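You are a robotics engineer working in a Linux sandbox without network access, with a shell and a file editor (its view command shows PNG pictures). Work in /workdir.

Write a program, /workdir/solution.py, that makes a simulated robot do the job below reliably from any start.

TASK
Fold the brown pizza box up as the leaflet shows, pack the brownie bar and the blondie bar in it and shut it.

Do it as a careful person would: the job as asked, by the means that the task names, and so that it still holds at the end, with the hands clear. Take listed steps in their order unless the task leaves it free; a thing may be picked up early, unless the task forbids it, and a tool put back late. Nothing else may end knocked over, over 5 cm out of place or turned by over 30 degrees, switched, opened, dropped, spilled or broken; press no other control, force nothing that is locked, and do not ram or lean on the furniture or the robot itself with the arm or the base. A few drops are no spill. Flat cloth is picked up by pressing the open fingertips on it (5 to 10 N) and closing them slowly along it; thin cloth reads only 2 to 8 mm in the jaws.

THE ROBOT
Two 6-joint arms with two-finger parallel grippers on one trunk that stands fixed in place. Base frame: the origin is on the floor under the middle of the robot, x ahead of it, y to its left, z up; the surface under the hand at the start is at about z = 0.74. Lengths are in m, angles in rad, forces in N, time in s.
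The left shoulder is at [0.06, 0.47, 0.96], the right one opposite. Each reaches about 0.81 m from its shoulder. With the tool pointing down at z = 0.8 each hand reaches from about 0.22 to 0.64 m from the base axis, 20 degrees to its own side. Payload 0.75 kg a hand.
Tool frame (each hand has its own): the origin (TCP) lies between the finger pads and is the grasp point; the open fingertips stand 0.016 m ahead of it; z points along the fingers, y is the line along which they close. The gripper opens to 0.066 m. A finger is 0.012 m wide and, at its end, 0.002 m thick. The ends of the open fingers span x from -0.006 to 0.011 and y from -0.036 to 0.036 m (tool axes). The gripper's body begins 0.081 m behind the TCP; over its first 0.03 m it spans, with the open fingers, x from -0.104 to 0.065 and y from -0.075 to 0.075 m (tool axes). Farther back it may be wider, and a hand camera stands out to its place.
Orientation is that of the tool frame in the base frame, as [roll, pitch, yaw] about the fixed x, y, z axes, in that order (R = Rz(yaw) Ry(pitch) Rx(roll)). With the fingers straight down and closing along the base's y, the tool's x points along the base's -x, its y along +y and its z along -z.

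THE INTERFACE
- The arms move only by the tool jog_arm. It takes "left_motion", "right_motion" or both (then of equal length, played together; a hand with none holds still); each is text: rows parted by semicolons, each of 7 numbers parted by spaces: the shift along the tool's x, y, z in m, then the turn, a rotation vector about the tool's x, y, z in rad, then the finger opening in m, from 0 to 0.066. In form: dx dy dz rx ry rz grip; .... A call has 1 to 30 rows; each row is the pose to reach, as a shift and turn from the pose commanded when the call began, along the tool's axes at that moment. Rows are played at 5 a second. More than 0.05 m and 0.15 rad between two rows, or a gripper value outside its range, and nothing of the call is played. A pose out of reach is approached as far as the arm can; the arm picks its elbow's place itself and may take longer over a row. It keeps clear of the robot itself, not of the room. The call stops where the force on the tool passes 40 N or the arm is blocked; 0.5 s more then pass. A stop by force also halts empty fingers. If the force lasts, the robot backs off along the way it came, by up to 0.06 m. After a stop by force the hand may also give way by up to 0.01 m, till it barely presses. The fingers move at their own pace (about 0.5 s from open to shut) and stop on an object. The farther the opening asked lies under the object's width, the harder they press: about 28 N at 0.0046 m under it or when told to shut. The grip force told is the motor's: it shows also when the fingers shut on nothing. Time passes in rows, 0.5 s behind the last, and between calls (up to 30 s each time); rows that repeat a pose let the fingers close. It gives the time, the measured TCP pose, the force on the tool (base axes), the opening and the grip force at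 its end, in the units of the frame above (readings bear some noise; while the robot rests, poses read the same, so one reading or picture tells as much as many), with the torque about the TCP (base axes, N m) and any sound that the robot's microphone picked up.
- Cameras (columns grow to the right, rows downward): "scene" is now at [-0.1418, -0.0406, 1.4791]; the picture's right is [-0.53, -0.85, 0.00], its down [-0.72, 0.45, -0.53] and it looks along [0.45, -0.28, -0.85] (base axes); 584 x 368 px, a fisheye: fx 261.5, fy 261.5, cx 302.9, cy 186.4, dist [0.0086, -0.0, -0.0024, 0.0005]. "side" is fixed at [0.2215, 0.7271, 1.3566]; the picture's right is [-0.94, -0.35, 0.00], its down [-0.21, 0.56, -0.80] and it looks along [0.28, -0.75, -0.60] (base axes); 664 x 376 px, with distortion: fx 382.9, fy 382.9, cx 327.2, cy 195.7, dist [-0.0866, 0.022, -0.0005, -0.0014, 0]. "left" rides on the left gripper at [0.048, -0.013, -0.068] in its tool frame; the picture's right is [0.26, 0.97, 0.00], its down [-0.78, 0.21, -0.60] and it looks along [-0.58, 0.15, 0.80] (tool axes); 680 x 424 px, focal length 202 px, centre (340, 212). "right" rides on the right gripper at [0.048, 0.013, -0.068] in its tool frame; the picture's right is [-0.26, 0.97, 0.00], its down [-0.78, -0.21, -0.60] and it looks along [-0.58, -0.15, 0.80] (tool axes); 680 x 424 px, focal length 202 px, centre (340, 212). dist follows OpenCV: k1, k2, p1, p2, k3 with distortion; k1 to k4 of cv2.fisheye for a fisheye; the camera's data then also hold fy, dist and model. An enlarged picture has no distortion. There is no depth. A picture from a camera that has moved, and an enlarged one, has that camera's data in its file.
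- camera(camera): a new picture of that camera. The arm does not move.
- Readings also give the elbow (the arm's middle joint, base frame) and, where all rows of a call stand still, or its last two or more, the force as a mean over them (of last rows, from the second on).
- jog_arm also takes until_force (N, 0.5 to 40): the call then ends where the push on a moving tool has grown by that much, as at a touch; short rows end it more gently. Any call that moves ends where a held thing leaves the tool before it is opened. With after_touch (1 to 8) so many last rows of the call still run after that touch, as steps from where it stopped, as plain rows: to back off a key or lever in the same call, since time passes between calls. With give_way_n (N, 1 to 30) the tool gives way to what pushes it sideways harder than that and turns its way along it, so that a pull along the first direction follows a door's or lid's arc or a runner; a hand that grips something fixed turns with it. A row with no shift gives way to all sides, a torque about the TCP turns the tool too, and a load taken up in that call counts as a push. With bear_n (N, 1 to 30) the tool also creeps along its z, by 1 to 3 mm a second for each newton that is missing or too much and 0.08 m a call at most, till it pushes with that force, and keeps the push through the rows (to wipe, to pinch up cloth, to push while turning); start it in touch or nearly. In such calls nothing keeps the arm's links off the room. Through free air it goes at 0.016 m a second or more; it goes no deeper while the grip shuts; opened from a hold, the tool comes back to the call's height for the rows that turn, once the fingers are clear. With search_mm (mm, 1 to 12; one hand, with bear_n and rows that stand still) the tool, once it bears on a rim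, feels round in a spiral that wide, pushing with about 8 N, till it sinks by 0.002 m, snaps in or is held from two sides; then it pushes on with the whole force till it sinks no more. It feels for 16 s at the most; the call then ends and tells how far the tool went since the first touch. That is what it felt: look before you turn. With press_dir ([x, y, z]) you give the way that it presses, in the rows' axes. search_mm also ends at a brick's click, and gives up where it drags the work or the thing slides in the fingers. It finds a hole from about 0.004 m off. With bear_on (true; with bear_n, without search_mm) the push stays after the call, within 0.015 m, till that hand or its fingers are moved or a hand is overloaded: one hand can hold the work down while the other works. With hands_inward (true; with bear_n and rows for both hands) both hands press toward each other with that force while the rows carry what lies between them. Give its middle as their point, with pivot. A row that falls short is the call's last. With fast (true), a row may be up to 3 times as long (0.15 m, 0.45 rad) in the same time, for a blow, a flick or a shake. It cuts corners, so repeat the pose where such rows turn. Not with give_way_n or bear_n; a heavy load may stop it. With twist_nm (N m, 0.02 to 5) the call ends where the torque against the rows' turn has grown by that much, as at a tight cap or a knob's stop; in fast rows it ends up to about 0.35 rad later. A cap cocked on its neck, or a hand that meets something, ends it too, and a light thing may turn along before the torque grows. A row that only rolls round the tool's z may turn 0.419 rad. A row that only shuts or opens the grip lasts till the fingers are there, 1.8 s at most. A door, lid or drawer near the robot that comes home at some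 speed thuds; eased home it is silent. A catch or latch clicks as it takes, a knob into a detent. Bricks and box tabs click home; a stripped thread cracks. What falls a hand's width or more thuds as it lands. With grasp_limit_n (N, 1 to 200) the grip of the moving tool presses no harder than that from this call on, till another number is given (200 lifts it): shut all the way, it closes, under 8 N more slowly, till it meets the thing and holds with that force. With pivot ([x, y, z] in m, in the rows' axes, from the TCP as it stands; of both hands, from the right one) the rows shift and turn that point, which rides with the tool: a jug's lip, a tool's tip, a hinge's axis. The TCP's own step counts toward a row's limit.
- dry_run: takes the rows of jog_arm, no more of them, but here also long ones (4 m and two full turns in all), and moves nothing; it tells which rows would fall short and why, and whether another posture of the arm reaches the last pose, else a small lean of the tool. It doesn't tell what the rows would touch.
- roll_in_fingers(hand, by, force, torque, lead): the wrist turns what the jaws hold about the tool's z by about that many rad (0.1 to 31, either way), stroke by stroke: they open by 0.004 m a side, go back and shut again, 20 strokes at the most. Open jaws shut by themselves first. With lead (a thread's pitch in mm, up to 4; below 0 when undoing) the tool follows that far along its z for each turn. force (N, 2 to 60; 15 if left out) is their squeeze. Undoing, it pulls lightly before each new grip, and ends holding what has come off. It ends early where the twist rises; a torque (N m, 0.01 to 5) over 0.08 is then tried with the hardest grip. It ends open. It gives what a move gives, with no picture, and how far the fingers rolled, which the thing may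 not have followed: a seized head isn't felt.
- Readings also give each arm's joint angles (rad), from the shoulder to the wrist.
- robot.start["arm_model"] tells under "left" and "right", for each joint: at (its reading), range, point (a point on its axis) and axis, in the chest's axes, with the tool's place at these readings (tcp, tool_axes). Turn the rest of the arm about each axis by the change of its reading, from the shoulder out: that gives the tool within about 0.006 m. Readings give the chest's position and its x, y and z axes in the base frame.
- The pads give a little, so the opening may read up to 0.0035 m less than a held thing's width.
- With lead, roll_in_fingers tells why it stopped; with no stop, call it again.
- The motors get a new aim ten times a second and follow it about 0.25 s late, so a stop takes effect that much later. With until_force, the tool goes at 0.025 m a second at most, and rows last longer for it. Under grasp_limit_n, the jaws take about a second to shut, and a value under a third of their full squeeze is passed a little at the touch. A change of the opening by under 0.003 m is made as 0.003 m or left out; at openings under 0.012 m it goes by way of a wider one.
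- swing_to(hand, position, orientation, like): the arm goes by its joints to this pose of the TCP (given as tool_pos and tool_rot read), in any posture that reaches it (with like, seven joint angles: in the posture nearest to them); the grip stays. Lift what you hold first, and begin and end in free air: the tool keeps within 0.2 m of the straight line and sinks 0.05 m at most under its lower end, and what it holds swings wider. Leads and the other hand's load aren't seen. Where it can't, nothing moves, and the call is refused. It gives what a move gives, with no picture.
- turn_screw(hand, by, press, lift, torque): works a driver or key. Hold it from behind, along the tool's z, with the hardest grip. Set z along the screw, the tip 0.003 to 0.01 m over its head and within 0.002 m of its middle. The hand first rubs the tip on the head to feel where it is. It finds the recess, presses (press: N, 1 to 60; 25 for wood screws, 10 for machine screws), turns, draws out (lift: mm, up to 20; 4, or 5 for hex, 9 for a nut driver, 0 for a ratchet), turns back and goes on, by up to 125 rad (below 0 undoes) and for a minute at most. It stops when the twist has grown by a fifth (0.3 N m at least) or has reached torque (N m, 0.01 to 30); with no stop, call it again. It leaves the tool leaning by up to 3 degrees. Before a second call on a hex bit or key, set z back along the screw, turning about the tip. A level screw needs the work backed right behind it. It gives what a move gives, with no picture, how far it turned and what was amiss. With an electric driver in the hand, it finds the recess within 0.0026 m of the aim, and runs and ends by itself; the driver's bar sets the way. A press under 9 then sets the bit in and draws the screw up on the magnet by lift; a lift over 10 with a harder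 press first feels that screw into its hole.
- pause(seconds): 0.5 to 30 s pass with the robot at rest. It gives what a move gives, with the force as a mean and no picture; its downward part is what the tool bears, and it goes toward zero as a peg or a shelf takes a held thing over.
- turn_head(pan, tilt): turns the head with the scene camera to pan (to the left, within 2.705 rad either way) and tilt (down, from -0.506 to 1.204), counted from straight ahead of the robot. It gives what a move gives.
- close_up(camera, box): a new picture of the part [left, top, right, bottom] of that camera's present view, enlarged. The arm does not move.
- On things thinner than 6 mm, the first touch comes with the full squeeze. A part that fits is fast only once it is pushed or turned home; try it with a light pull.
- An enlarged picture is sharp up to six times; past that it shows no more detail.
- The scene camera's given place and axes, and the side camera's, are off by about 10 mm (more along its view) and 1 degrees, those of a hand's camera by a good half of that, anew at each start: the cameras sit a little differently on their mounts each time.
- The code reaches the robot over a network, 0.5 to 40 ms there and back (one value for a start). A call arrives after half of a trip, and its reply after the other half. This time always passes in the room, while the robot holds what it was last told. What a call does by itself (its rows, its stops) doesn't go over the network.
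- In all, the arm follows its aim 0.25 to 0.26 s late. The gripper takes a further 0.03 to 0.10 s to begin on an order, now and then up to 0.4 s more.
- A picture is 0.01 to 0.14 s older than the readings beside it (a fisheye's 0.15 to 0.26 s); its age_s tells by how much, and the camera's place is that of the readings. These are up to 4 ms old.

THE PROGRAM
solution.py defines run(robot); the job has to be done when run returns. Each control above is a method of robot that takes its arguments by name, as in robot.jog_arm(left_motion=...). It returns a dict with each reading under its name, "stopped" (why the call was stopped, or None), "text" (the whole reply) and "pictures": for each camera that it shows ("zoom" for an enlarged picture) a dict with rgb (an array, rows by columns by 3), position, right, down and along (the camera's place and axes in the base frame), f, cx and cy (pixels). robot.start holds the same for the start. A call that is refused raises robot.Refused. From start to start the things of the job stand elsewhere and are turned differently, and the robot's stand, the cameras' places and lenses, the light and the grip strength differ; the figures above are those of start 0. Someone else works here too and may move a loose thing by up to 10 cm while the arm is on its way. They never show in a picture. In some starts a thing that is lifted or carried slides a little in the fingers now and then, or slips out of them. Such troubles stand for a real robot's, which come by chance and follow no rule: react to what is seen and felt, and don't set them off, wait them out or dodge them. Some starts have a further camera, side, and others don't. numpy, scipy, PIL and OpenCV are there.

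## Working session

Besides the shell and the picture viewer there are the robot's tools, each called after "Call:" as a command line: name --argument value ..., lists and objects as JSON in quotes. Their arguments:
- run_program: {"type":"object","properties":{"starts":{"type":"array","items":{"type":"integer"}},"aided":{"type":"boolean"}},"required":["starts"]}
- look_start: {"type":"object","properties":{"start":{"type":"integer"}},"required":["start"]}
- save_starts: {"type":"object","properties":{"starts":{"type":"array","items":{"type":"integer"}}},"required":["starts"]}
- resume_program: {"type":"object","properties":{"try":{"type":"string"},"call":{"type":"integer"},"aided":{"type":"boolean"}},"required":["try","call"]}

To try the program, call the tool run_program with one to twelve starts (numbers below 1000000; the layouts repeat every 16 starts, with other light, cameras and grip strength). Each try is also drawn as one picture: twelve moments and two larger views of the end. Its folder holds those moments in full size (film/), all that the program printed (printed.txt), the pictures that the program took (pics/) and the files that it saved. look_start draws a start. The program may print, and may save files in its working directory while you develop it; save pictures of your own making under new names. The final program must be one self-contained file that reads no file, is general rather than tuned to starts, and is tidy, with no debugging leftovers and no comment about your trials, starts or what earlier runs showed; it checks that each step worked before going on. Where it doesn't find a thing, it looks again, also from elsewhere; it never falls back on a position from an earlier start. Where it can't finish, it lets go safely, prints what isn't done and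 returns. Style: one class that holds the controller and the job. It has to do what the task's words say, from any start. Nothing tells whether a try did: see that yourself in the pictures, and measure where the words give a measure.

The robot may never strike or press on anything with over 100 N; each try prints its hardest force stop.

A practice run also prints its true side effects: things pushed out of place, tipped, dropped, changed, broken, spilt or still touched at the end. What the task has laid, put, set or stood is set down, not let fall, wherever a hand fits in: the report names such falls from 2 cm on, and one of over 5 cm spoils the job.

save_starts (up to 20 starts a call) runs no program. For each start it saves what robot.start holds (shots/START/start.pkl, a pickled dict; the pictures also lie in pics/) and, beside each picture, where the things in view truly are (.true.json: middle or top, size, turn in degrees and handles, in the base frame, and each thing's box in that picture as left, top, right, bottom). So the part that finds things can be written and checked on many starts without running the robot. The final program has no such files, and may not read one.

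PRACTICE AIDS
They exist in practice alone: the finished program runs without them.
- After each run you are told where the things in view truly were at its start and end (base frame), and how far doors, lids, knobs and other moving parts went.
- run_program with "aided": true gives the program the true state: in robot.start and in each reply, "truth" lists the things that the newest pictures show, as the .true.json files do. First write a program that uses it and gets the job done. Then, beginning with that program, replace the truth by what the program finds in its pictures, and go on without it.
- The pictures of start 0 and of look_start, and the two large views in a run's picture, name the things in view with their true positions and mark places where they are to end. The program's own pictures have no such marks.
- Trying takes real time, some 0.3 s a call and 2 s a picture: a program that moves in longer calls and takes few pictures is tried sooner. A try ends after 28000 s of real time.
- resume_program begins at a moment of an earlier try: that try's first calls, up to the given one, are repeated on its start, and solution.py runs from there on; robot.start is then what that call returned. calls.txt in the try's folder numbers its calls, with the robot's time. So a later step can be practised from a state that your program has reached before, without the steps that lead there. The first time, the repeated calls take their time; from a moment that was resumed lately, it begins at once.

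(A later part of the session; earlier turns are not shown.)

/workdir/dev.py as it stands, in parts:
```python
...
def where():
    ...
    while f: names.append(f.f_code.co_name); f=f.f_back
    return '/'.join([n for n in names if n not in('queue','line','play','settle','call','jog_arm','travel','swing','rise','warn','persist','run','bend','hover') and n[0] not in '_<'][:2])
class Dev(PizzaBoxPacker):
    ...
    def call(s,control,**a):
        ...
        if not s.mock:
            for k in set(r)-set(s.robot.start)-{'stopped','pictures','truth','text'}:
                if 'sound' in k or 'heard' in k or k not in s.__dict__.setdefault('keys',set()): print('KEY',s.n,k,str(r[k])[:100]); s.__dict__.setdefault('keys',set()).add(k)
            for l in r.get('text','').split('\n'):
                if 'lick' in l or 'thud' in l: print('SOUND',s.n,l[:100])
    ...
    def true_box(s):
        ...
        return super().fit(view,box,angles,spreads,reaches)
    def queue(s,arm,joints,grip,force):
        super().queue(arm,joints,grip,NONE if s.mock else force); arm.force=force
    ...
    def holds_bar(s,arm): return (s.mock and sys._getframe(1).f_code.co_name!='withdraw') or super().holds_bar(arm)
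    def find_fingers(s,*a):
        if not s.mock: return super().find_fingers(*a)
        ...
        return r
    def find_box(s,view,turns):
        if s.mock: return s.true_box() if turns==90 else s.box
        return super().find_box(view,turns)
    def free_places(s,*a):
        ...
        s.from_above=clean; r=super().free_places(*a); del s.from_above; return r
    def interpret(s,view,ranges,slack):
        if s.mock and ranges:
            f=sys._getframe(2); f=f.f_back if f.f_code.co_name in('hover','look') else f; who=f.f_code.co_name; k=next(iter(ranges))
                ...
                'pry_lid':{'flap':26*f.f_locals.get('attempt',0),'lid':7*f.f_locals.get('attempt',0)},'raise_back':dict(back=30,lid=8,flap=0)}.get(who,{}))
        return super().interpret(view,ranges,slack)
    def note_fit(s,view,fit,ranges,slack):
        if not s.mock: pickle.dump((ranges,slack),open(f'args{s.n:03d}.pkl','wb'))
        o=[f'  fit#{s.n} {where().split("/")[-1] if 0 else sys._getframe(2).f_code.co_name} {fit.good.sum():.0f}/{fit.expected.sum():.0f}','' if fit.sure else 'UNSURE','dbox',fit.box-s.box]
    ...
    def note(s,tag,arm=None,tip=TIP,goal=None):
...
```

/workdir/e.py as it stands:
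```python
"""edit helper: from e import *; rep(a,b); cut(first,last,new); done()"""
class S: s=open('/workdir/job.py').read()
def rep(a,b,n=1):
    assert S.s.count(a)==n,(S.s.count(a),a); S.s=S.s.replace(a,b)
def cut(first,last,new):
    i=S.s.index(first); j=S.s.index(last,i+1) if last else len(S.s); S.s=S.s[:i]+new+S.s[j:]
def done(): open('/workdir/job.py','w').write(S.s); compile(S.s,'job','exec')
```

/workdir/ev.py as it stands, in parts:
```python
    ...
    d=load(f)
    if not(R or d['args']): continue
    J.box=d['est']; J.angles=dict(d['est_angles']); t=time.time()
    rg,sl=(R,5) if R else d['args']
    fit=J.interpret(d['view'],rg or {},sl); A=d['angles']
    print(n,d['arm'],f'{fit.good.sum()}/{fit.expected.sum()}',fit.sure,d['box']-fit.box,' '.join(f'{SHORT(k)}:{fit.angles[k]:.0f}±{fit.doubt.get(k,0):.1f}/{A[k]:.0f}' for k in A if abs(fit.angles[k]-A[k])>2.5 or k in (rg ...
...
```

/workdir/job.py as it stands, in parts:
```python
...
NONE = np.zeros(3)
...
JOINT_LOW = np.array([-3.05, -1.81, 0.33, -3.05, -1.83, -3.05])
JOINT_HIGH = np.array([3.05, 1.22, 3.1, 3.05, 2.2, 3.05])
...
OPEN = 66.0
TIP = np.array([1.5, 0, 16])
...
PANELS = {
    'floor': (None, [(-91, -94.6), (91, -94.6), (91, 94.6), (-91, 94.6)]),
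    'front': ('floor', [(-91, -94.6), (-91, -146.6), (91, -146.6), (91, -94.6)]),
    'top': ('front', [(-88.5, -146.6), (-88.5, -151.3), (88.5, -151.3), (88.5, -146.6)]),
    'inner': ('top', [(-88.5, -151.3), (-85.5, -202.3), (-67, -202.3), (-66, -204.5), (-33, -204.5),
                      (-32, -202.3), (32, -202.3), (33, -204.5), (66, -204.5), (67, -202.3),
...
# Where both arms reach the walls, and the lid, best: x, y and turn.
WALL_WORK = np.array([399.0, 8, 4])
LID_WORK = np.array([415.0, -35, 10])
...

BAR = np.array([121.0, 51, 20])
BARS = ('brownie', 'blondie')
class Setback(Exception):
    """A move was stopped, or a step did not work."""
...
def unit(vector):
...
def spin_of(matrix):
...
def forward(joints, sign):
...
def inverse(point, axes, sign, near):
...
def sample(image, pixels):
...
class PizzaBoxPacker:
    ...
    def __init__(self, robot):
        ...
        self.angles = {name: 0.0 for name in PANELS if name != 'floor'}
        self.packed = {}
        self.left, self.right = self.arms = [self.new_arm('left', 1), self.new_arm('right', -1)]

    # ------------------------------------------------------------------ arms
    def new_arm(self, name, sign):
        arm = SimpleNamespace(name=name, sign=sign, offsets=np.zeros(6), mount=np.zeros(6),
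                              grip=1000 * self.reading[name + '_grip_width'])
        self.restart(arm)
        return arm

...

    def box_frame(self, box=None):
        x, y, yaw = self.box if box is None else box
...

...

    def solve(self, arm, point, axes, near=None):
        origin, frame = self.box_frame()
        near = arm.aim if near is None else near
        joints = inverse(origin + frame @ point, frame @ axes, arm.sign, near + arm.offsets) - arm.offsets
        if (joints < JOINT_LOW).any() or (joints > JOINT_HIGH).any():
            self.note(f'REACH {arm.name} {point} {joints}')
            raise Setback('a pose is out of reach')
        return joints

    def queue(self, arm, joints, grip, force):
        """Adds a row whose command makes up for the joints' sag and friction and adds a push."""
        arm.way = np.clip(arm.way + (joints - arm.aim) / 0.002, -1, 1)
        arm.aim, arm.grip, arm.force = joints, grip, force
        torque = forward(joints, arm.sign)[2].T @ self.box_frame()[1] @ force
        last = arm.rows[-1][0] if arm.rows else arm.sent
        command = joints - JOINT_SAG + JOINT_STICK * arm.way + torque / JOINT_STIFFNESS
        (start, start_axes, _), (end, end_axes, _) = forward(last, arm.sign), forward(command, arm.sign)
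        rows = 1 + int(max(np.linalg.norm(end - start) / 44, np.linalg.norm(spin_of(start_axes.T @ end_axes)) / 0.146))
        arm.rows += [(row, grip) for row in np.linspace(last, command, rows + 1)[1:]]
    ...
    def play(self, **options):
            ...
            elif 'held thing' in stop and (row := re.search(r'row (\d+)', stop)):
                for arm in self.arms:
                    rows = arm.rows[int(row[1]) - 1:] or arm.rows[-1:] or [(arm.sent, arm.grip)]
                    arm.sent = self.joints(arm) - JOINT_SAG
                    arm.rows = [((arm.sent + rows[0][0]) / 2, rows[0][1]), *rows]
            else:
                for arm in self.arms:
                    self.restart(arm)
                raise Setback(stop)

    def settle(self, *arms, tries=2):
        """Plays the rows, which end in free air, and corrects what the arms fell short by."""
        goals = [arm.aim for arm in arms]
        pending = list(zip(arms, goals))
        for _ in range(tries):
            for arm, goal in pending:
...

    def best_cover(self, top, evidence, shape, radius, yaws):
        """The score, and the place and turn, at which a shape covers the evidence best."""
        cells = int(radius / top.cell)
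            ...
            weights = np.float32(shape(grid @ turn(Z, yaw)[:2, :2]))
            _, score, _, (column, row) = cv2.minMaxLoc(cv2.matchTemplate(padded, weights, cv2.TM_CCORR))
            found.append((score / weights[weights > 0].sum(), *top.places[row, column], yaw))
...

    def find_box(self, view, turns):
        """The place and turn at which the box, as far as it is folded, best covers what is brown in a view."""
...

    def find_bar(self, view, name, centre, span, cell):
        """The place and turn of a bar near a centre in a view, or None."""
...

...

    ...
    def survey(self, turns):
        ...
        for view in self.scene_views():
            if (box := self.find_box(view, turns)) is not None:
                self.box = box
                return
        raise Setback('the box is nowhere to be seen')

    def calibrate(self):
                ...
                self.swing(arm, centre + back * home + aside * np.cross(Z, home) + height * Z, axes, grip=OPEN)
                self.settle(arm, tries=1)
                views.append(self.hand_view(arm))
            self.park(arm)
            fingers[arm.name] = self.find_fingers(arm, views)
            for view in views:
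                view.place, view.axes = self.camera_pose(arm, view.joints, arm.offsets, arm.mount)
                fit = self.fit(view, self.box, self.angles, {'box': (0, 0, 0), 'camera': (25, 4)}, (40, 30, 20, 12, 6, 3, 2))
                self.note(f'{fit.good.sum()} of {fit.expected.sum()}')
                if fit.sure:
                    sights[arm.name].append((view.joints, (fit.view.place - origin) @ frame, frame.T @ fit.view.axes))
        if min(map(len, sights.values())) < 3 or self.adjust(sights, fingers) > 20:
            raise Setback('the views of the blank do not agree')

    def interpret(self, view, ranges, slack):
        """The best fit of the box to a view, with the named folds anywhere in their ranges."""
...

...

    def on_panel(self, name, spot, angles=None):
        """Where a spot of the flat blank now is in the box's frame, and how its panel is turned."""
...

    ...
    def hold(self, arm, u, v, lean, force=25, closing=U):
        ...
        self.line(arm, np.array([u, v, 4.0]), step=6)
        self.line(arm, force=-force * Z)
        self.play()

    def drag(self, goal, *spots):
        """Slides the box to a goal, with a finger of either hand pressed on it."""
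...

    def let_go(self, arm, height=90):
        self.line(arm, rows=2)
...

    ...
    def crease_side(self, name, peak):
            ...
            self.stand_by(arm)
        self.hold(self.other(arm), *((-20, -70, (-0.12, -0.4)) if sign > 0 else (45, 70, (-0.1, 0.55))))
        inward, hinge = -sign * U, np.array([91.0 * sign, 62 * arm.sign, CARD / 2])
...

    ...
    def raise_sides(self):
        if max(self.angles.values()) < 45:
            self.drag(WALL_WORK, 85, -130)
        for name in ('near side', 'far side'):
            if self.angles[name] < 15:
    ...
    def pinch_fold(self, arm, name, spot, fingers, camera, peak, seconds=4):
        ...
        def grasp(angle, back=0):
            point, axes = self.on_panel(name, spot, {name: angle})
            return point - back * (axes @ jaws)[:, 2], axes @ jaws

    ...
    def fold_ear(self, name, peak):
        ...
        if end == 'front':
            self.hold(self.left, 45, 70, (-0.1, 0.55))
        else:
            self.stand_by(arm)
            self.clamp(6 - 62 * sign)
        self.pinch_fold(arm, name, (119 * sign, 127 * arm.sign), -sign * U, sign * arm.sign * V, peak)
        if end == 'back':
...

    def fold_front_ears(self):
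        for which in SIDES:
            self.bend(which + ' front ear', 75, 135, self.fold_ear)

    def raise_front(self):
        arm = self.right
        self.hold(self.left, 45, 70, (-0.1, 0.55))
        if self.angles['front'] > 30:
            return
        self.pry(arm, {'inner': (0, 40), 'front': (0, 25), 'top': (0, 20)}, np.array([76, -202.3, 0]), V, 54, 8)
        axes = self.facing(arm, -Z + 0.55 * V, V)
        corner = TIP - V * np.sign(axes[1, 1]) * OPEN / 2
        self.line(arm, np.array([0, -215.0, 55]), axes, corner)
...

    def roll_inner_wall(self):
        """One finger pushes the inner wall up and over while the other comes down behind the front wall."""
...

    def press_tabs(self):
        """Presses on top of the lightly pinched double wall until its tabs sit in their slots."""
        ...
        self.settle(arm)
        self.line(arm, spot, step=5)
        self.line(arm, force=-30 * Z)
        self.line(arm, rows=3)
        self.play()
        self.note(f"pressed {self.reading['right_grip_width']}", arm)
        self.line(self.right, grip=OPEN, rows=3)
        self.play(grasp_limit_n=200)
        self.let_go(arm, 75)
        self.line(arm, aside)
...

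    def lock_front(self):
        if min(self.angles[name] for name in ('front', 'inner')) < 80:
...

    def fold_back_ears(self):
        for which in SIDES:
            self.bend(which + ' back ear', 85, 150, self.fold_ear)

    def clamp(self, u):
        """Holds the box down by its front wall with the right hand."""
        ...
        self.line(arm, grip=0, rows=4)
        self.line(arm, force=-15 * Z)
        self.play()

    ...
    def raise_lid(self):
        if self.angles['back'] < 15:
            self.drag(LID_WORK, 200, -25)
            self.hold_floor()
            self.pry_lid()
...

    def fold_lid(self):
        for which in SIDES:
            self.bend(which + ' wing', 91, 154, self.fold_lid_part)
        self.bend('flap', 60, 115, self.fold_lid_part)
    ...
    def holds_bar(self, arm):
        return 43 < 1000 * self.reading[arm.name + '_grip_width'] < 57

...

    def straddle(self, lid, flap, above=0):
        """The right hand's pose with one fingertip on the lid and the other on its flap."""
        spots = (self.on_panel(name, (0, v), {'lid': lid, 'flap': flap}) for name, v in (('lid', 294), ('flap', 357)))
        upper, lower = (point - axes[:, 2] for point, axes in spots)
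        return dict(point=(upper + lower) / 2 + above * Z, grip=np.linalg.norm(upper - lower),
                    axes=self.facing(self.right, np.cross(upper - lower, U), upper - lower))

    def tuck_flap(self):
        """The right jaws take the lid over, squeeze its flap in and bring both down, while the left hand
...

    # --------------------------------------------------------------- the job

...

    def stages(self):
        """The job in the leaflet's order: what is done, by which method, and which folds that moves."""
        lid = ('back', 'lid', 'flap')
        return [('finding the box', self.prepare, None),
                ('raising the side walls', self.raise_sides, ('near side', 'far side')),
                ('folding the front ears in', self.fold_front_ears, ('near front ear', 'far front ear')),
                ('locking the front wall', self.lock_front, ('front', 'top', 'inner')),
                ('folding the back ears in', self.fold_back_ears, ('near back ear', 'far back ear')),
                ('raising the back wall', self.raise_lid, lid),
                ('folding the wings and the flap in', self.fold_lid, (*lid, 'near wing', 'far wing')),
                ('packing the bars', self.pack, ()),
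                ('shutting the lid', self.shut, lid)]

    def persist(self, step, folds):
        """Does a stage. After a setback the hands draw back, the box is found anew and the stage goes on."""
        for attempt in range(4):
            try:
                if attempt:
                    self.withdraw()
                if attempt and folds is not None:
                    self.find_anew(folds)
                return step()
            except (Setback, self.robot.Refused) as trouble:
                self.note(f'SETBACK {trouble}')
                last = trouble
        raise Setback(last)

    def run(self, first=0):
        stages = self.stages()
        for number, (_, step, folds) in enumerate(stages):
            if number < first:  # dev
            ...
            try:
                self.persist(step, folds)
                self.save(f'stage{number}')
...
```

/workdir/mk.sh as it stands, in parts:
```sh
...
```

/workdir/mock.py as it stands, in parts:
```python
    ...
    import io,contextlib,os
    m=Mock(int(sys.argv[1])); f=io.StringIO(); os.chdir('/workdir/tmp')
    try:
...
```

View /workdir/tmp/a.png

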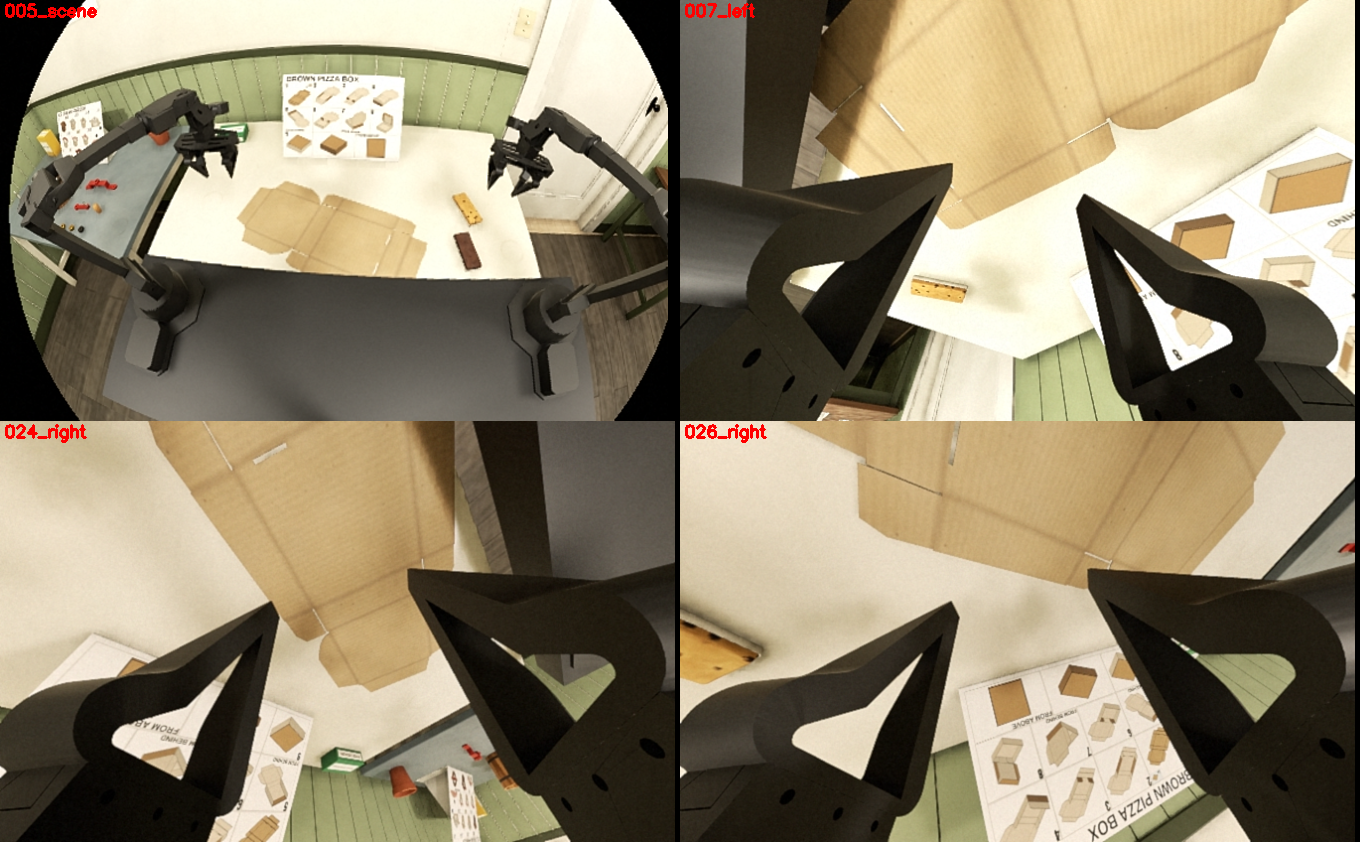

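```bash
cd /workdir; cp job.py job_v2.py; cat > /tmp/ed.py <<'EOF'
import sys; sys.path.insert(0,'/workdir')
from e import *
rep("""BAR = np.array([121.0, 51, 20])""","""# The way of the two fingertips that roll the inner wall over: v and z of the one on it and of the one behind the front wall.
ROLL = ((-195, 66, -225, 26), (-149, 74, -179, 32), (-128, 85, -158, 43), (-105, 88, -135, 46), (-86, 86, -116, 44),
        (-75, 77, -105, 42), (-70, 66, -104, 42), (-70, 56, -104, 42), (-71, 42, -103, 40), (-80, 28, -100, 28))
# How the front wall and the lid may have come to rest.
FRONT_STATES = [dict(zip(('front', 'top', 'inner'), angles)) for angles in (
    (90, 90, 90), (85, 35, 92), (50, 28, 70), (50, 35, 30), (45, 3, 20), (15, 35, 25), (0, 3, 20), (0, 0, 0))]
LID_STATES = [dict(zip(('back', 'lid'), angles)) for angles in (
    (88, 92), (88, 85), (88, 77), (85, 62), (70, 50), (45, 36), (45, 20), (30, 8), (10, 5), (0, 0))]

BAR = np.array([121.0, 51, 20])""")
rep("""        self.packed = {}
""","""        self.packed = {}
        self.overview = None
""")
rep("""        for arm in self.arms:
            arm.rows = []
        for arm in self.arms:
            self.line(arm, rows=2)
            point, axes = self.pose(arm, TIP)
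            if arm.grip < 1 and self.holds_bar(arm):
                self.line(arm, point - (point[2] - 10) * Z, step=6)
            if point[2] < 200:
                self.line(arm, grip=min(arm.grip + 25, OPEN) if arm.grip > 1 or not self.holds_bar(arm) else OPEN, rows=4)
                self.line(arm, self.pose(arm, TIP, arm.aim)[0] - 55 * axes[:, 2], step=12)
            self.limit_grip(arm, 200)
""","""        for arm in self.arms:
            arm.rows, arm.aim, arm.force = [], self.joints(arm), NONE
            arm.grip = 0 if self.holds_bar(arm) else self.opening(arm)
        for arm in self.arms:
            self.line(arm, rows=2)
            point, axes = self.pose(arm, TIP)
            if self.holds_bar(arm):
                point[2] = 10
                self.line(arm, point, step=6)
            if point[2] < 200:
                self.line(arm, grip=min(self.opening(arm) + 25, OPEN), rows=4)
                self.line(arm, self.within_reach(arm, point - 55 * axes[:, 2], axes), step=12)
            self.limit_grip(arm, 200)
""")
rep("""        arm = SimpleNamespace(name=name, sign=sign, offsets=np.zeros(6), mount=np.zeros(6),
                              grip=1000 * self.reading[name + '_grip_width'])
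""","""        arm = SimpleNamespace(name=name, sign=sign, offsets=np.zeros(6), mount=np.zeros(6), grip=OPEN)
""")
rep("""    def box_frame(self, box=None):""","""    def opening(self, arm):
        return 1000 * self.reading[arm.name + '_grip_width']

    def box_frame(self, box=None):""")
rep("""        return 43 < 1000 * self.reading[arm.name + '_grip_width'] < 57""",
    """        return 41 < self.opening(arm) < 57 and self.reading[arm.name + '_grip_force'] > 1.5""")
# silhouette search inside a window
rep("""    def best_cover(self, top, evidence, shape, radius, yaws):
        \"\"\"The score, and the place and turn, at which a shape covers the evidence best.\"\"\"""",
"""    def best_cover(self, top, evidence, shape, radius, yaws, allowed=None):
        \"\"\"The score, and the place and turn, at which a shape covers the evidence best.\"\"\"""")
rep("cv2.minMaxLoc(cv2.matchTemplate(padded, weights, cv2.TM_CCORR))","cv2.minMaxLoc(cv2.matchTemplate(padded, weights, cv2.TM_CCORR), allowed)")
cut("    def find_box(","    def find_bar(",'''    def find_box(self, view, turns, shift):
        """How well, and at what place and turn within those limits, the box as far as it is folded
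        covers what is brown in a view."""
        top = self.from_above(view, 0, WALL_WORK, 600, 4)
        evidence = np.clip((top.yellow + top.red - 0.25) * 6, -1, 1) * (top.light > 0.38)
        origin, frame = self.box_frame()
        points = origin + (top.places - WALL_WORK[:2]).reshape(-1, 2) @ frame[:, :2].T
        shown = first_panel(panel_poses(self.box, self.angles), view.place, points)[0].reshape(evidence.shape) >= 0
        return self.best_cover(top, evidence, lambda places: sample(1.0 * shown, places / 4 + 150.5), 400,
                               self.box[2] + np.arange(-turns, turns + 1, 2),
                               np.uint8(np.linalg.norm(top.places - self.box[:2], axis=2) < shift))

''')
rep("""            if (box := self.find_box(view, turns)) is not None:
                self.box = box
""","""            score, box = self.find_box(view, turns, 500)
            self.note(f'box {score:.2f} {box}')
            if score > 0.3:
                self.box = box
""")
rep("""                fit = self.fit(view, self.box, self.angles, {'box': (0, 0, 0), 'camera': (25, 4)}, (40, 30, 20, 12, 6, 3, 2))
                self.note(f'{fit.good.sum()} of {fit.expected.sum()}')
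                if fit.sure:
                    sights[arm.name].append((view.joints, (fit.view.place - origin) @ frame, frame.T @ fit.view.axes))
""","""                fit = max((self.fit(view, box, self.angles, {'box': (0, 0, 0), 'camera': (25, 4)}, (30, 20, 12, 6, 3, 2))
                           for box in (self.box, self.find_box(view, 10, 70)[1])), key=lambda fit: fit.score)
                self.note(f'{fit.good.sum()} of {fit.expected.sum()}')
                if fit.good.sum() > max(50, 0.65 * fit.expected.sum()):
                    place, axes = self.box_frame(fit.box)
                    sights[arm.name].append((view.joints, (fit.view.place - place) @ axes, axes.T @ fit.view.axes))
""")
cut("    def interpret(","    def on_panel(",'''    def interpret(self, view, ranges, states, slack):
        """The best fit of the box to a view: in one of the states, and with the named folds anywhere in their ranges."""
        spreads = {'box': (slack, slack, slack / 3), 'camera': (2, 0.4),
                   **{name: 3 for name, angle in self.angles.items() if angle},
                   **{name: 10 for name in itertools.chain(ranges, *states)}}
        best = max((self.fit(view, self.box, {**self.angles, **state}, spreads, (3 * slack, 1.5 * slack, 4, 2))
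                    for state in states or [{}]), key=lambda fit: fit.score)
        sweeps = [[{name: angle} for angle in np.linspace(low, high, 2 + int(high - low) // 14)]
                  for name, (low, high) in ranges.items()]
        for guesses in (states, *sweeps):
            fits = [self.fit(view, best.box, {**best.angles, **guess}, spreads, (8, 4, 2)) for guess in guesses]
            best = max([best, *fits], key=lambda fit: fit.score)
        return best

    def locate(self, arm, ranges=None, states=(), slack=5):
        """Finds the box and its folds with a hand's camera."""
        view = self.hand_view(arm)
        fit = self.interpret(view, ranges or {}, states, slack)
        if not fit.sure:
            self.box = self.find_box(view, 10, 50)[1]
            fit = self.interpret(view, ranges or {}, states, slack)
        self.note_fit(view, fit, ranges, states, slack)
        if not fit.sure:
            raise Setback('the box is not where it was')
        moved = fit.view.place - view.place + 100 * (fit.view.axes - view.axes)[:, 2]
        self.box, self.angles = fit.box - (*moved[:2], 0), fit.angles

    def look(self, arm, ranges=None, states=(), slack=5, height=130):
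        home = self.homeward(arm)
        self.travel(arm, 50 * home + height * Z, self.facing(arm, -Z - 0.15 * home, np.cross(Z, home)), grip=OPEN)
        self.settle(arm, tries=1)
        self.locate(arm, ranges, states, slack)

    def hover(self, arm, point, axes, tip=TIP, grip=None, ranges=None, states=()):
        """Goes to a place near the work and finds the box anew from there."""
        self.travel(arm, point, axes, tip, grip)
        self.settle(arm, tries=1)
        self.locate(arm, ranges, states)

    def find_anew(self, folds, states):
        """Finds the box again, in which of the states it is and how far the named folds stand."""
        self.survey(30)
        for arm in self.arms:
            self.look(arm, {name: (-10, 100) for name in folds}, states, slack=12, height=180)
            self.park(arm)

''')
cut("    def drag(","    def let_go(",'''    def carry(self, arms, goal, pull):
        """Moves the hands that hold the box along with it to a goal, and makes up for what they lag behind."""
        start, holds = self.box, [(self.pose(arm, TIP)[0], *self.pose(arm, TIP, arm.aim), arm.force) for arm in arms]
        steps = int(max(np.linalg.norm(goal[:2] - start[:2]) / 6, abs(goal[2] - start[2]) / 1.5)) + 1
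        for part in np.arange(1, steps + 1) / steps:
            self.box = start + (goal - start) * part
            for arm, (_, point, axes, press) in zip(arms, holds):
                way = unit(point - self.pose(arm, TIP, arm.aim)[0])
                self.queue(arm, self.solve(arm, point - axes @ TIP, axes), 0, press + pull * way)
        for _ in range(2):
            self.play()
            for arm, (touch, *_) in zip(arms, holds):
                lag = np.clip(touch - self.pose(arm, TIP)[0], -15, 15) * (1, 1, 0)
                self.note(f'lag {lag}')
                self.line(arm, self.pose(arm, TIP, arm.aim)[0] + lag, force=arm.force, step=6)
        self.play()
        for arm in arms:
            arm.aim = self.joints(arm)

    def drag(self, goal, leeway=20):
        """Slides the box to a goal if it is far off: by its front wall once that is locked, else under two fingertips."""
        for attempt in range(3):
            if np.linalg.norm((goal - self.box) * (1, 1, 2.5)) < (14 if attempt else leeway):
                return
            if self.locked():
                self.clamp(0, 1)
                self.carry([self.right], goal, 0)
                self.unclamp()
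            else:
                for arm, v in zip(self.arms, (85, -130) if max(self.angles.values()) < 12 else (200, -25)):
                    for u, lean in itertools.product((0, 25, 50, 75), np.outer((0.3, 0.45, 0.12), self.homeward(arm))):
                        if self.comfortable(arm, np.array([u, v, 0]), self.facing(arm, -Z - lean, U)):
                            break
                    self.hold(arm, u, v, lean[:2], force=6)
                self.carry(self.arms, goal, 2.5)
                for arm in self.arms:
                    self.let_go(arm)
                self.play()
            self.stand_by(self.right)
            self.look(self.left, slack=12)
            self.stand_by(self.left)

''')
rep("""        if max(self.angles.values()) < 45:
            self.drag(WALL_WORK, 85, -130)
        for name in ('near side', 'far side'):""","""        self.drag(WALL_WORK)
        for name in ('near side', 'far side'):""")
rep("""        self.pinch_fold(arm, name, (119 * sign, 127 * arm.sign), -sign * U, sign * arm.sign * V, peak)""",
"""        fingers = -sign * U - 0.12 * (1 + sign) * arm.sign * V
        self.pinch_fold(arm, name, (119 * sign, 127 * arm.sign), fingers, sign * arm.sign * V, peak)""")
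rep("""    def fold_front_ears(self):
""","""    def fold_front_ears(self):
        self.drag(WALL_WORK)
""")
rep("""    def fold_back_ears(self):
""","""    def fold_back_ears(self):
        self.drag(WALL_WORK)
""")
rep("self.clamp(6 - 62 * sign)","self.clamp(6 - 62 * sign, 15)")
rep("def clamp(self, u):","def clamp(self, u, force):")
rep("""        self.line(arm, force=-15 * Z)
""","""        self.line(arm, force=-force * Z)
""")
cut("    def roll_inner_wall(","    def press_tabs(",'''    def astride(self, upper, lower):
        """The right hand's pose that has its fingertips at two points, one either side of a crease along u."""
        return dict(point=(upper + lower) / 2, grip=np.linalg.norm(upper - lower),
                    axes=self.facing(self.right, np.cross(upper - lower, U), upper - lower))

    def roll_inner_wall(self):
        """One finger pushes the inner wall up and over while the other keeps the front wall just short of
        upright, where it leaves the ears alone. The jaws end shut on the double wall."""
        arm = self.right
        poses = [self.astride(np.array([55.0, *step[:2]]), np.array([55.0, *step[2:]])) for step in ROLL]
        self.travel(arm, **poses[0])
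        self.settle(arm, tries=1)
        for pose in poses[1:-1]:
            self.line(arm, **pose, step=8, rows=3)
            self.play()  # dev
            self.note(f'roll {self.opening(arm):.0f}', arm, TIP, pose['point'])
        self.play()
        if self.pose(arm, TIP)[0][2] > pose['point'][2] + 11:
            raise Setback('the inner wall caught on the ears')
        self.line(arm, **poses[-1], rows=4)
        self.line(arm, np.array([55, -92.5, 18]), grip=0, rows=4)
        self.line(arm, rows=4)
        self.play()
        self.note(f'pinch {self.opening(arm):.1f}', arm)
        if self.pose(arm, TIP)[0][2] > 35 or not 3 < self.opening(arm) < 9:
            raise Setback('the inner wall did not come down')

''')
rep("""        self.line(arm, spot, step=5)
        self.line(arm, force=-30 * Z)
        self.line(arm, rows=3)
        self.play()
        self.note(f"pressed {self.reading['right_grip_width']}", arm)""","""        self.line(arm, spot, step=5)
        self.line(arm, force=-8 * Z)  # dev
        self.play()  # dev
        self.note(f'touched {self.opening(self.right):.1f}', arm)
        self.line(arm, force=-30 * Z)
        self.line(arm, rows=3)
        self.play()
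        self.note(f'pressed {self.opening(self.right):.1f}', arm)""")
cut("    def lock_front(","    def fold_back_ears(",'''    def locked(self):
        return self.angles['front'] > 80 and self.angles['top'] + self.angles['inner'] > 163

    def lock_front(self):
        self.drag(WALL_WORK)
        if not self.locked():
            self.fold_front_ears()
            self.raise_front()
            self.roll_inner_wall()
            self.press_tabs()
            self.angles.update({name: 88.0 for name in PANELS if re.search('front ear|side', name)})
            self.look(self.right, states=FRONT_STATES)
        if not self.locked():
            raise Setback('the tabs did not catch')
        self.angles.update(FRONT_STATES[0])

''')
rep("""            self.drag(LID_WORK, 200, -25)
            self.hold_floor()""","""            self.drag(LID_WORK)
            self.hold_floor()""")
rep("""    def fold_lid(self):
""","""    def fold_lid(self):
        self.drag(LID_WORK, 30)
""")
rep("""        self.settle(arm, tries=1)
        self.locate(arm)
        seen = self.find_bar(""","""        self.settle(arm, tries=1)
        if self.lies_inside(plan.goal):
            self.locate(arm)
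        seen = self.find_bar(""")
cut("    def straddle(","    def tuck_flap(",'''    def straddle(self, lid, flap, above=0):
        """The right hand's pose with one fingertip on the lid and the other on its flap."""
        spots = (self.on_panel(name, (0, v), {'lid': lid, 'flap': flap}) for name, v in (('lid', 294), ('flap', 357)))
        return self.astride(*(point - axes[:, 2] + above * Z for point, axes in spots))

''')
cut("        arm = self.right\n        self.hover(arm, np.array([-40, -150.0, 110])","    # --------------------------------------------------------------- the job",'''        arm = self.right
        self.hover(arm, np.array([-40, -190.0, 90]), self.facing(arm, 0.3 * V - Z, U), states=LID_STATES)
        self.look(arm, states=LID_STATES, height=190)  # dev
        self.park(arm)  # dev
        self.look(self.left, states=LID_STATES, height=190)  # dev

''')
rep("""        self.drag(WALL_WORK, 85, -130)
        if np""","""        self.drag(WALL_WORK, 14)
        if np""")
cut("    def stages(","    def run(",'''    def stages(self):
        """The job in the leaflet's order: what is done, by which method, and which folds and states that involves."""
        front_ears, wings = ('near front ear', 'far front ear'), ('near wing', 'far wing', 'flap')
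        return [('finding the box', self.prepare, None),
                ('raising the side walls', self.raise_sides, (('near side', 'far side'), ())),
                ('folding the front ears in', self.fold_front_ears, (front_ears, ())),
                ('locking the front wall', self.lock_front, (front_ears, FRONT_STATES)),
                ('folding the back ears in', self.fold_back_ears, (('near back ear', 'far back ear'), ())),
                ('raising the back wall', self.raise_lid, (('flap',), LID_STATES)),
                ('folding the wings and the flap in', self.fold_lid, (wings, LID_STATES)),
                ('packing the bars', self.pack, ((), ())),
                ('shutting the lid', self.shut, (('flap',), LID_STATES))]

    def persist(self, step, unknowns):
        """Does a stage. After a setback the hands draw back, the box is found anew and the stage goes on."""
        for attempt in range(5):
            try:
                if attempt:
                    self.withdraw()
                if attempt and unknowns:
                    self.find_anew(*unknowns)
                return step()
            except (Setback, self.robot.Refused) as trouble:
                self.note(f'SETBACK {trouble}')
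                last = trouble
        raise Setback(last)

''')
rep("for number, (_, step, folds) in enumerate(stages):","for number, (_, step, unknowns) in enumerate(stages):")
rep("self.persist(step, folds)","self.persist(step, unknowns)")
done()
s=open('/workdir/dev.py').read()
i=s.index("            for k in set(r)-set(s.robot.start)"); j=s.index("            for l in r.get('text','')")
s=s[:i]+s[j:]
s=s.replace("""    def find_box(s,view,turns):
        if s.mock: return s.true_box() if turns==90 else s.box
        return super().find_box(view,turns)""","""    def find_box(s,view,turns,shift):
        if s.mock: return 1,(s.true_box() if turns==90 else s.box)
        return super().find_box(view,turns,shift)""")
s=s.replace("def interpret(s,view,ranges,slack):\n","def interpret(s,view,ranges,states,slack):\n        if s.mock and states: s.angles.update(states[0])\n").replace("super().interpret(view,ranges,slack)","super().interpret(view,ranges,states,slack)")
s=s.replace("def note_fit(s,view,fit,ranges,slack):","def note_fit(s,view,fit,ranges,states,slack):").replace("pickle.dump((ranges,slack)","pickle.dump((ranges,states,slack)")
s=s.replace("    def find_fingers(s,*a):","    def opening(s,arm): return 5 if s.mock and sys._getframe(1).f_code.co_name=='roll_inner_wall' else super().opening(arm)\n    def find_fingers(s,*a):")
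open('/workdir/dev.py','w').write(s)
s=open('/workdir/ev.py').read()
s=s.replace("rg,sl=(R,5) if R else d['args']","rg,*st,sl=(R,5) if R is not None else d['args']; st=eval(os.environ.get('ST','None')) or (st[0] if st else ())").replace("J.interpret(d['view'],rg or {},sl)","J.interpret(d['view'],rg or {},st,sl)").replace("if not(R or d['args'])","if R is None and not d['args']")
open('/workdir/ev.py','w').write(s)
EOF
python3 /tmp/ed.py && cat solution.py && ./mk.sh 0 9 6 14
```

```text
import sys; sys.path.insert(0,'/workdir')
from dev import *
def run(robot):
    Dev(robot).run()
== 0
hands pinch_fold/fold_ear 6 call 109 row 2 [443. 90. 761.] [472. -56. 803.] [([-104., 22., -81.]), ([ 35., 75., -94.])]
leaflet grip_bar/pick_bar 23 call 264 row 4 [ 321. 334. 1015.] [ 527. -301. 746.] [-104. -22. -81.]
time 641 calls 305
== 9
WARN moved brownie [ 603. -180. 28.1] 52
hands pinch_fold/fold_ear 6 call 155 row 2 [443. 90. 761.] [472. -56. 803.] [([-104., 22., -81.]), ([ 35., 75., -94.])]
time 705 calls 349
== 6
hands pinch_fold/fold_ear 6 call 109 row 2 [443. 90. 761.] [472. -56. 803.] [([-104., 22., -81.]), ([ 35., 75., -95.])]
time 640 calls 305
== 14
WARN moved brownie [ 603. -212. 25.4] 52
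hands pinch_fold/fold_ear 6 call 156 row 2 [443. 90. 761.] [472. -56. 803.] [([-104., 22., -81.]), ([ 35., 75., -94.])]
time 711 calls 350
```

```bash
cd /workdir; cat > /tmp/ed.py <<'EOF'
import sys; sys.path.insert(0,'/workdir')
from e import *
rep("self.hold(self.left, 45, 70, (-0.1, 0.55))","self.hold(self.left, 40, 84, (-0.1, 0.55))",2)
done()
s=open('/workdir/mock.py').read()
s=s.replace("    m=Mock(int(sys.argv[1]));","    P=np.array(os.environ.get('PERT','0 0 0').split(),float); WALL_WORK+=P; LID_WORK+=P\n    m=Mock(int(sys.argv[1]));")
open('/workdir/mock.py','w').write(s)
EOF
python3 /tmp/ed.py; for p in "0 0 0" "18 0 0" "-18 0 0" "0 18 0" "0 -18 0" "0 0 7" "0 0 -7"; do echo "$p"; done | xargs -P2 -I{} sh -c 'PERT="{}" python3 mock.py 6 2>&1 | tr -s " " | grep -v "^leaflet\|right flap\|time" | grep "REACH\|SETBACK\|posture\|FAST\|plate.* [0-9] call\|hands.* [0-9] call" | cut -c1-110 | sed "s/^/[{}] /"'
```

```text
[18 0 0] REACH right [ 68.6 -65.8 46.9] [ 0.8 1.3 0.2 -0.2 1.7 1.5] 
[18 0 0] SETBACK a pose is out of reach 
[0 0 0] plate catch/pry 4 call 56 row 6 [458. 82. 754.] [273. 74. 758.] [-39. 78. -80.]
[0 0 0] plate pry/pry_side 6 call 59 row 9 [458. 82. 754.] [273. 73. 761.] [-39. 78. -80.]
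[0 0 0] hands pinch_fold/fold_ear 6 call 109 row 2 [443. 90. 761.] [472. -56. 803.] [([-104., 22., -81.]), ([ 35., 75.
[0 18 0] REACH right [ 66. -68.8 47.2] [ 0.9 1.2 0.4 -0.2 1.5 1.5] 
[0 18 0] SETBACK a pose is out of reach 
[0 18 0] plate catch/pry 4 call 56 row 7 [458. 100. 754.] [273. 92. 758.] [-39. 78. -80.]
[0 18 0] plate pry/pry_side 6 call 59 row 9 [458. 100. 754.] [273. 91. 761.] [-39. 78. -80.]
[-18 0 0] plate catch/pry 0 call 56 row 3 [440. 82. 754.] [255. 73. 769.] [-30. 67. -56.]
[-18 0 0] plate pry/pry_side 0 call 59 row 6 [440. 82. 754.] [256. 72. 779.] [-30. 67. -56.]
[-18 0 0] hands pinch_fold/fold_ear 5 call 108 row 2 [425. 89. 761.] [453. -56. 803.] [([-104., 22., -81.]), ([ 35., 75.
[0 0 7] REACH right [ 68.6 -65.8 46.9] [ 0.9 1.3 0.3 -0.2 1.6 1.4] 
[0 0 7] SETBACK a pose is out of reach 
[0 0 7] plate catch/pry 2 call 56 row 5 [448. 90. 754.] [266. 57. 761.] [-37. 75. -74.]
[0 0 7] plate pry/pry_side 1 call 59 row 9 [448. 90. 754.] [266. 57. 761.] [-37. 75. -74.]
[0 -18 0] REACH left [74. 59.9 45.4] [ 0.9 1.3 0.4 -0.2 1.6 2. ] 
[0 -18 0] SETBACK a pose is out of reach 
[0 -18 0] plate catch/pry 4 call 56 row 7 [458. 64. 754.] [273. 56. 758.] [-39. 78. -80.]
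[0 -18 0] plate pry/pry_side 6 call 59 row 9 [458. 64. 754.] [273. 55. 761.] [-39. 78. -80.]
[0 -18 0] hands pinch_fold/fold_ear 6 call 109 row 2 [444. 72. 761.] [472. -75. 802.] [([-104., 22., -81.]), ([ 35., 75.
[0 0 -7] hands pinch_fold/fold_ear 7 call 109 row 2 [453. 85. 761.] [460. -61. 803.] [([-104., 22., -81.]), ([ 35., 75.
```

```bash
cd /workdir; cat > /tmp/ed.py <<'EOF'
import sys; sys.path.insert(0,'/workdir')
from e import *
rep("else (45, 70, (-0.1, 0.55))","else (40, 84, (-0.1, 0.55))")
rep("""            point, axes = self.on_panel(name, spot, {name: angle})
""","""            sides = {side: np.interp(angle, (60, 120), (self.angles[side], 89)) for side in ('near side', 'far side')}
            point, axes = self.on_panel(name, spot, {**sides, name: angle})
""")
rep("WALL_WORK = np.array([399.0, 8, 4])","WALL_WORK = np.array([402.0, 8, 4])")
done()
EOF
python3 /tmp/ed.py; for p in "0 0 0" "15 0 0" "0 18 0" "0 -18 0" "0 0 7" "0 0 -7"; do echo "$p"; done | xargs -P2 -I{} sh -c 'PERT="{}" python3 mock.py 6 2>&1 | tr -s " " | grep -v "^leaflet\|right flap\|time\|pry" | grep "REACH\|SETBACK\|posture\|FAST\|plate.* [0-9] call\|hands.* [0-9] call" | cut -c1-110 | sed "s/^/[{}] /"'
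```

```text
[15 0 0] WARN posture left [ 42. 158.] pinch_fold/fold_ear
[15 0 0] REACH left [ 1.5 246.5 158.3] [ 0.9 1. 0.9 -0.6 2.2 0.9] 
[15 0 0] SETBACK a pose is out of reach 
[15 0 0] REACH left [-84.7 -8. 90. ] [ 1.2 1.5 0.2 -1. 2.8 0.6] 
[15 0 0] hands pinch_fold/fold_ear 8 call 106 row 29 [455. 104. 761.] [483. -52. 789.] [([-104., 22., -81.]), ([ 35., 7
[0 0 0] hands pinch_fold/fold_ear 8 call 106 row 29 [440. 103. 761.] [468. -51. 789.] [([-104., 22., -81.]), ([ 35., 7
[0 18 0] REACH right [ 65.5 -65.8 45.3] [ 0.9 1.2 0.4 -0.2 1.5 1.6] 
[0 18 0] SETBACK a pose is out of reach 
[0 -18 0] REACH left [73.2 59.9 45.1] [ 0.9 1.3 0.4 -0.2 1.6 2. ] 
[0 -18 0] SETBACK a pose is out of reach 
[0 -18 0] hands pinch_fold/fold_ear 8 call 106 row 29 [441. 86. 761.] [468. -69. 789.] [([-104., 22., -81.]), ([ 35., 75
[0 0 7] WARN posture left [198. 19.] pinch_fold/fold_lid_part
[0 0 7] FAST JOINT left [ 0. 0. -0. -0.6 0. 0.7] pinch_fold/fold_lid_part
[0 0 7] REACH left [ 1.5 246.5 158.3] [ 0.9 0.9 1. -0.4 2.2 1.1] 
[0 0 7] SETBACK a pose is out of reach 
[0 0 7] REACH left [-59.1 2.5 90. ] [ 1.1 1.5 0.2 -0.8 2.9 0.8] 
[0 0 7] hands pinch_fold/fold_ear 6 call 106 row 29 [429. 106. 761.] [475. -43. 789.] [([-104., 22., -81.]), ([ 35., 7
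[0 0 -7] hands pinch_fold/fold_ear 9 call 106 row 29 [451. 99. 761.] [459. -58. 789.] [([-104., 22., -81.]), ([ 35., 75
```

```bash
cd /workdir; cat > /tmp/ed.py <<'EOF'
import sys; sys.path.insert(0,'/workdir')
from e import *
cut("    def solve(","    def queue(",'''    def solve(self, arm, point, axes, near=None):
        """The joint angles for a pose of the TCP. At the end of its reach the tool leans a little."""
        def misses(joints):
            place, turned, _ = forward(joints + arm.offsets, arm.sign)
            return np.append(place - point + (turned - axes) @ TIP, 30 * spin_of(axes.T @ turned))

        origin, frame = self.box_frame()
        point, axes = origin + frame @ point, frame @ axes
        joints = inverse(point, axes, arm.sign, (arm.aim if near is None else near) + arm.offsets) - arm.offsets
        if (joints < JOINT_LOW).any() or (joints > JOINT_HIGH).any():
            joints = least_squares(misses, np.clip(joints, JOINT_LOW + 0.01, JOINT_HIGH - 0.01),
                                   bounds=(JOINT_LOW, JOINT_HIGH), ftol=1e-4).x
            self.note_lean(arm, misses(joints))
            if np.linalg.norm(misses(joints)) > 9:
                raise Setback('a pose is out of reach')
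        return joints

''')
done()
s=open('/workdir/dev.py').read()
s=s.replace("    def note_fit(","""    def note_lean(s,arm,m):
        d=np.degrees(np.linalg.norm(m[3:])/30); k=(arm.name,where()); L=s.__dict__.setdefault('leans',{})
        if d>L.get(k,0)+3: L[k]=d; print('WARN lean',arm.name,round(d),round(np.linalg.norm(m[:3]),1),where())
    def note_fit(""")
s=s.replace("if n not in('queue',","if n not in('note_lean','solve','queue',")
open('/workdir/dev.py','w').write(s)
EOF
python3 /tmp/ed.py; for p in "15 0 0" "0 18 0" "0 -18 0" "0 0 7"; do echo "$p"; done | xargs -P2 -I{} sh -c 'PERT="{}" python3 mock.py 6 2>&1 | tr -s " " | grep -v "^leaflet\|right flap\|time\|pry" | grep "lean\|SETBACK\|FAST\|Error\|plate.* [0-9] call" | cut -c1-110 | sed "s/^/[{}] /"'; ./mk.sh 3 5
```

```text
[0 0 7] FAST JOINT left [ 0. 0. -0. -0.6 0. 0.7] pinch_fold/fold_lid_part
== 3
WARN moved brownie [ 606. -212. 25.3] 52
WARN moved blondie [ 646. -220. 23.1] 319
hands pinch_fold/fold_ear 8 call 152 row 29 [440. 103. 761.] [468. -51. 789.] [([-104., 22., -81.]), ([ 35., 75., -108.])]
time 731 calls 368
== 5
hands pinch_fold/fold_ear 8 call 106 row 29 [440. 103. 761.] [468. -51. 789.] [([-104., 22., -81.]), ([ 35., 75., -108.])]
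time 641 calls 305
```

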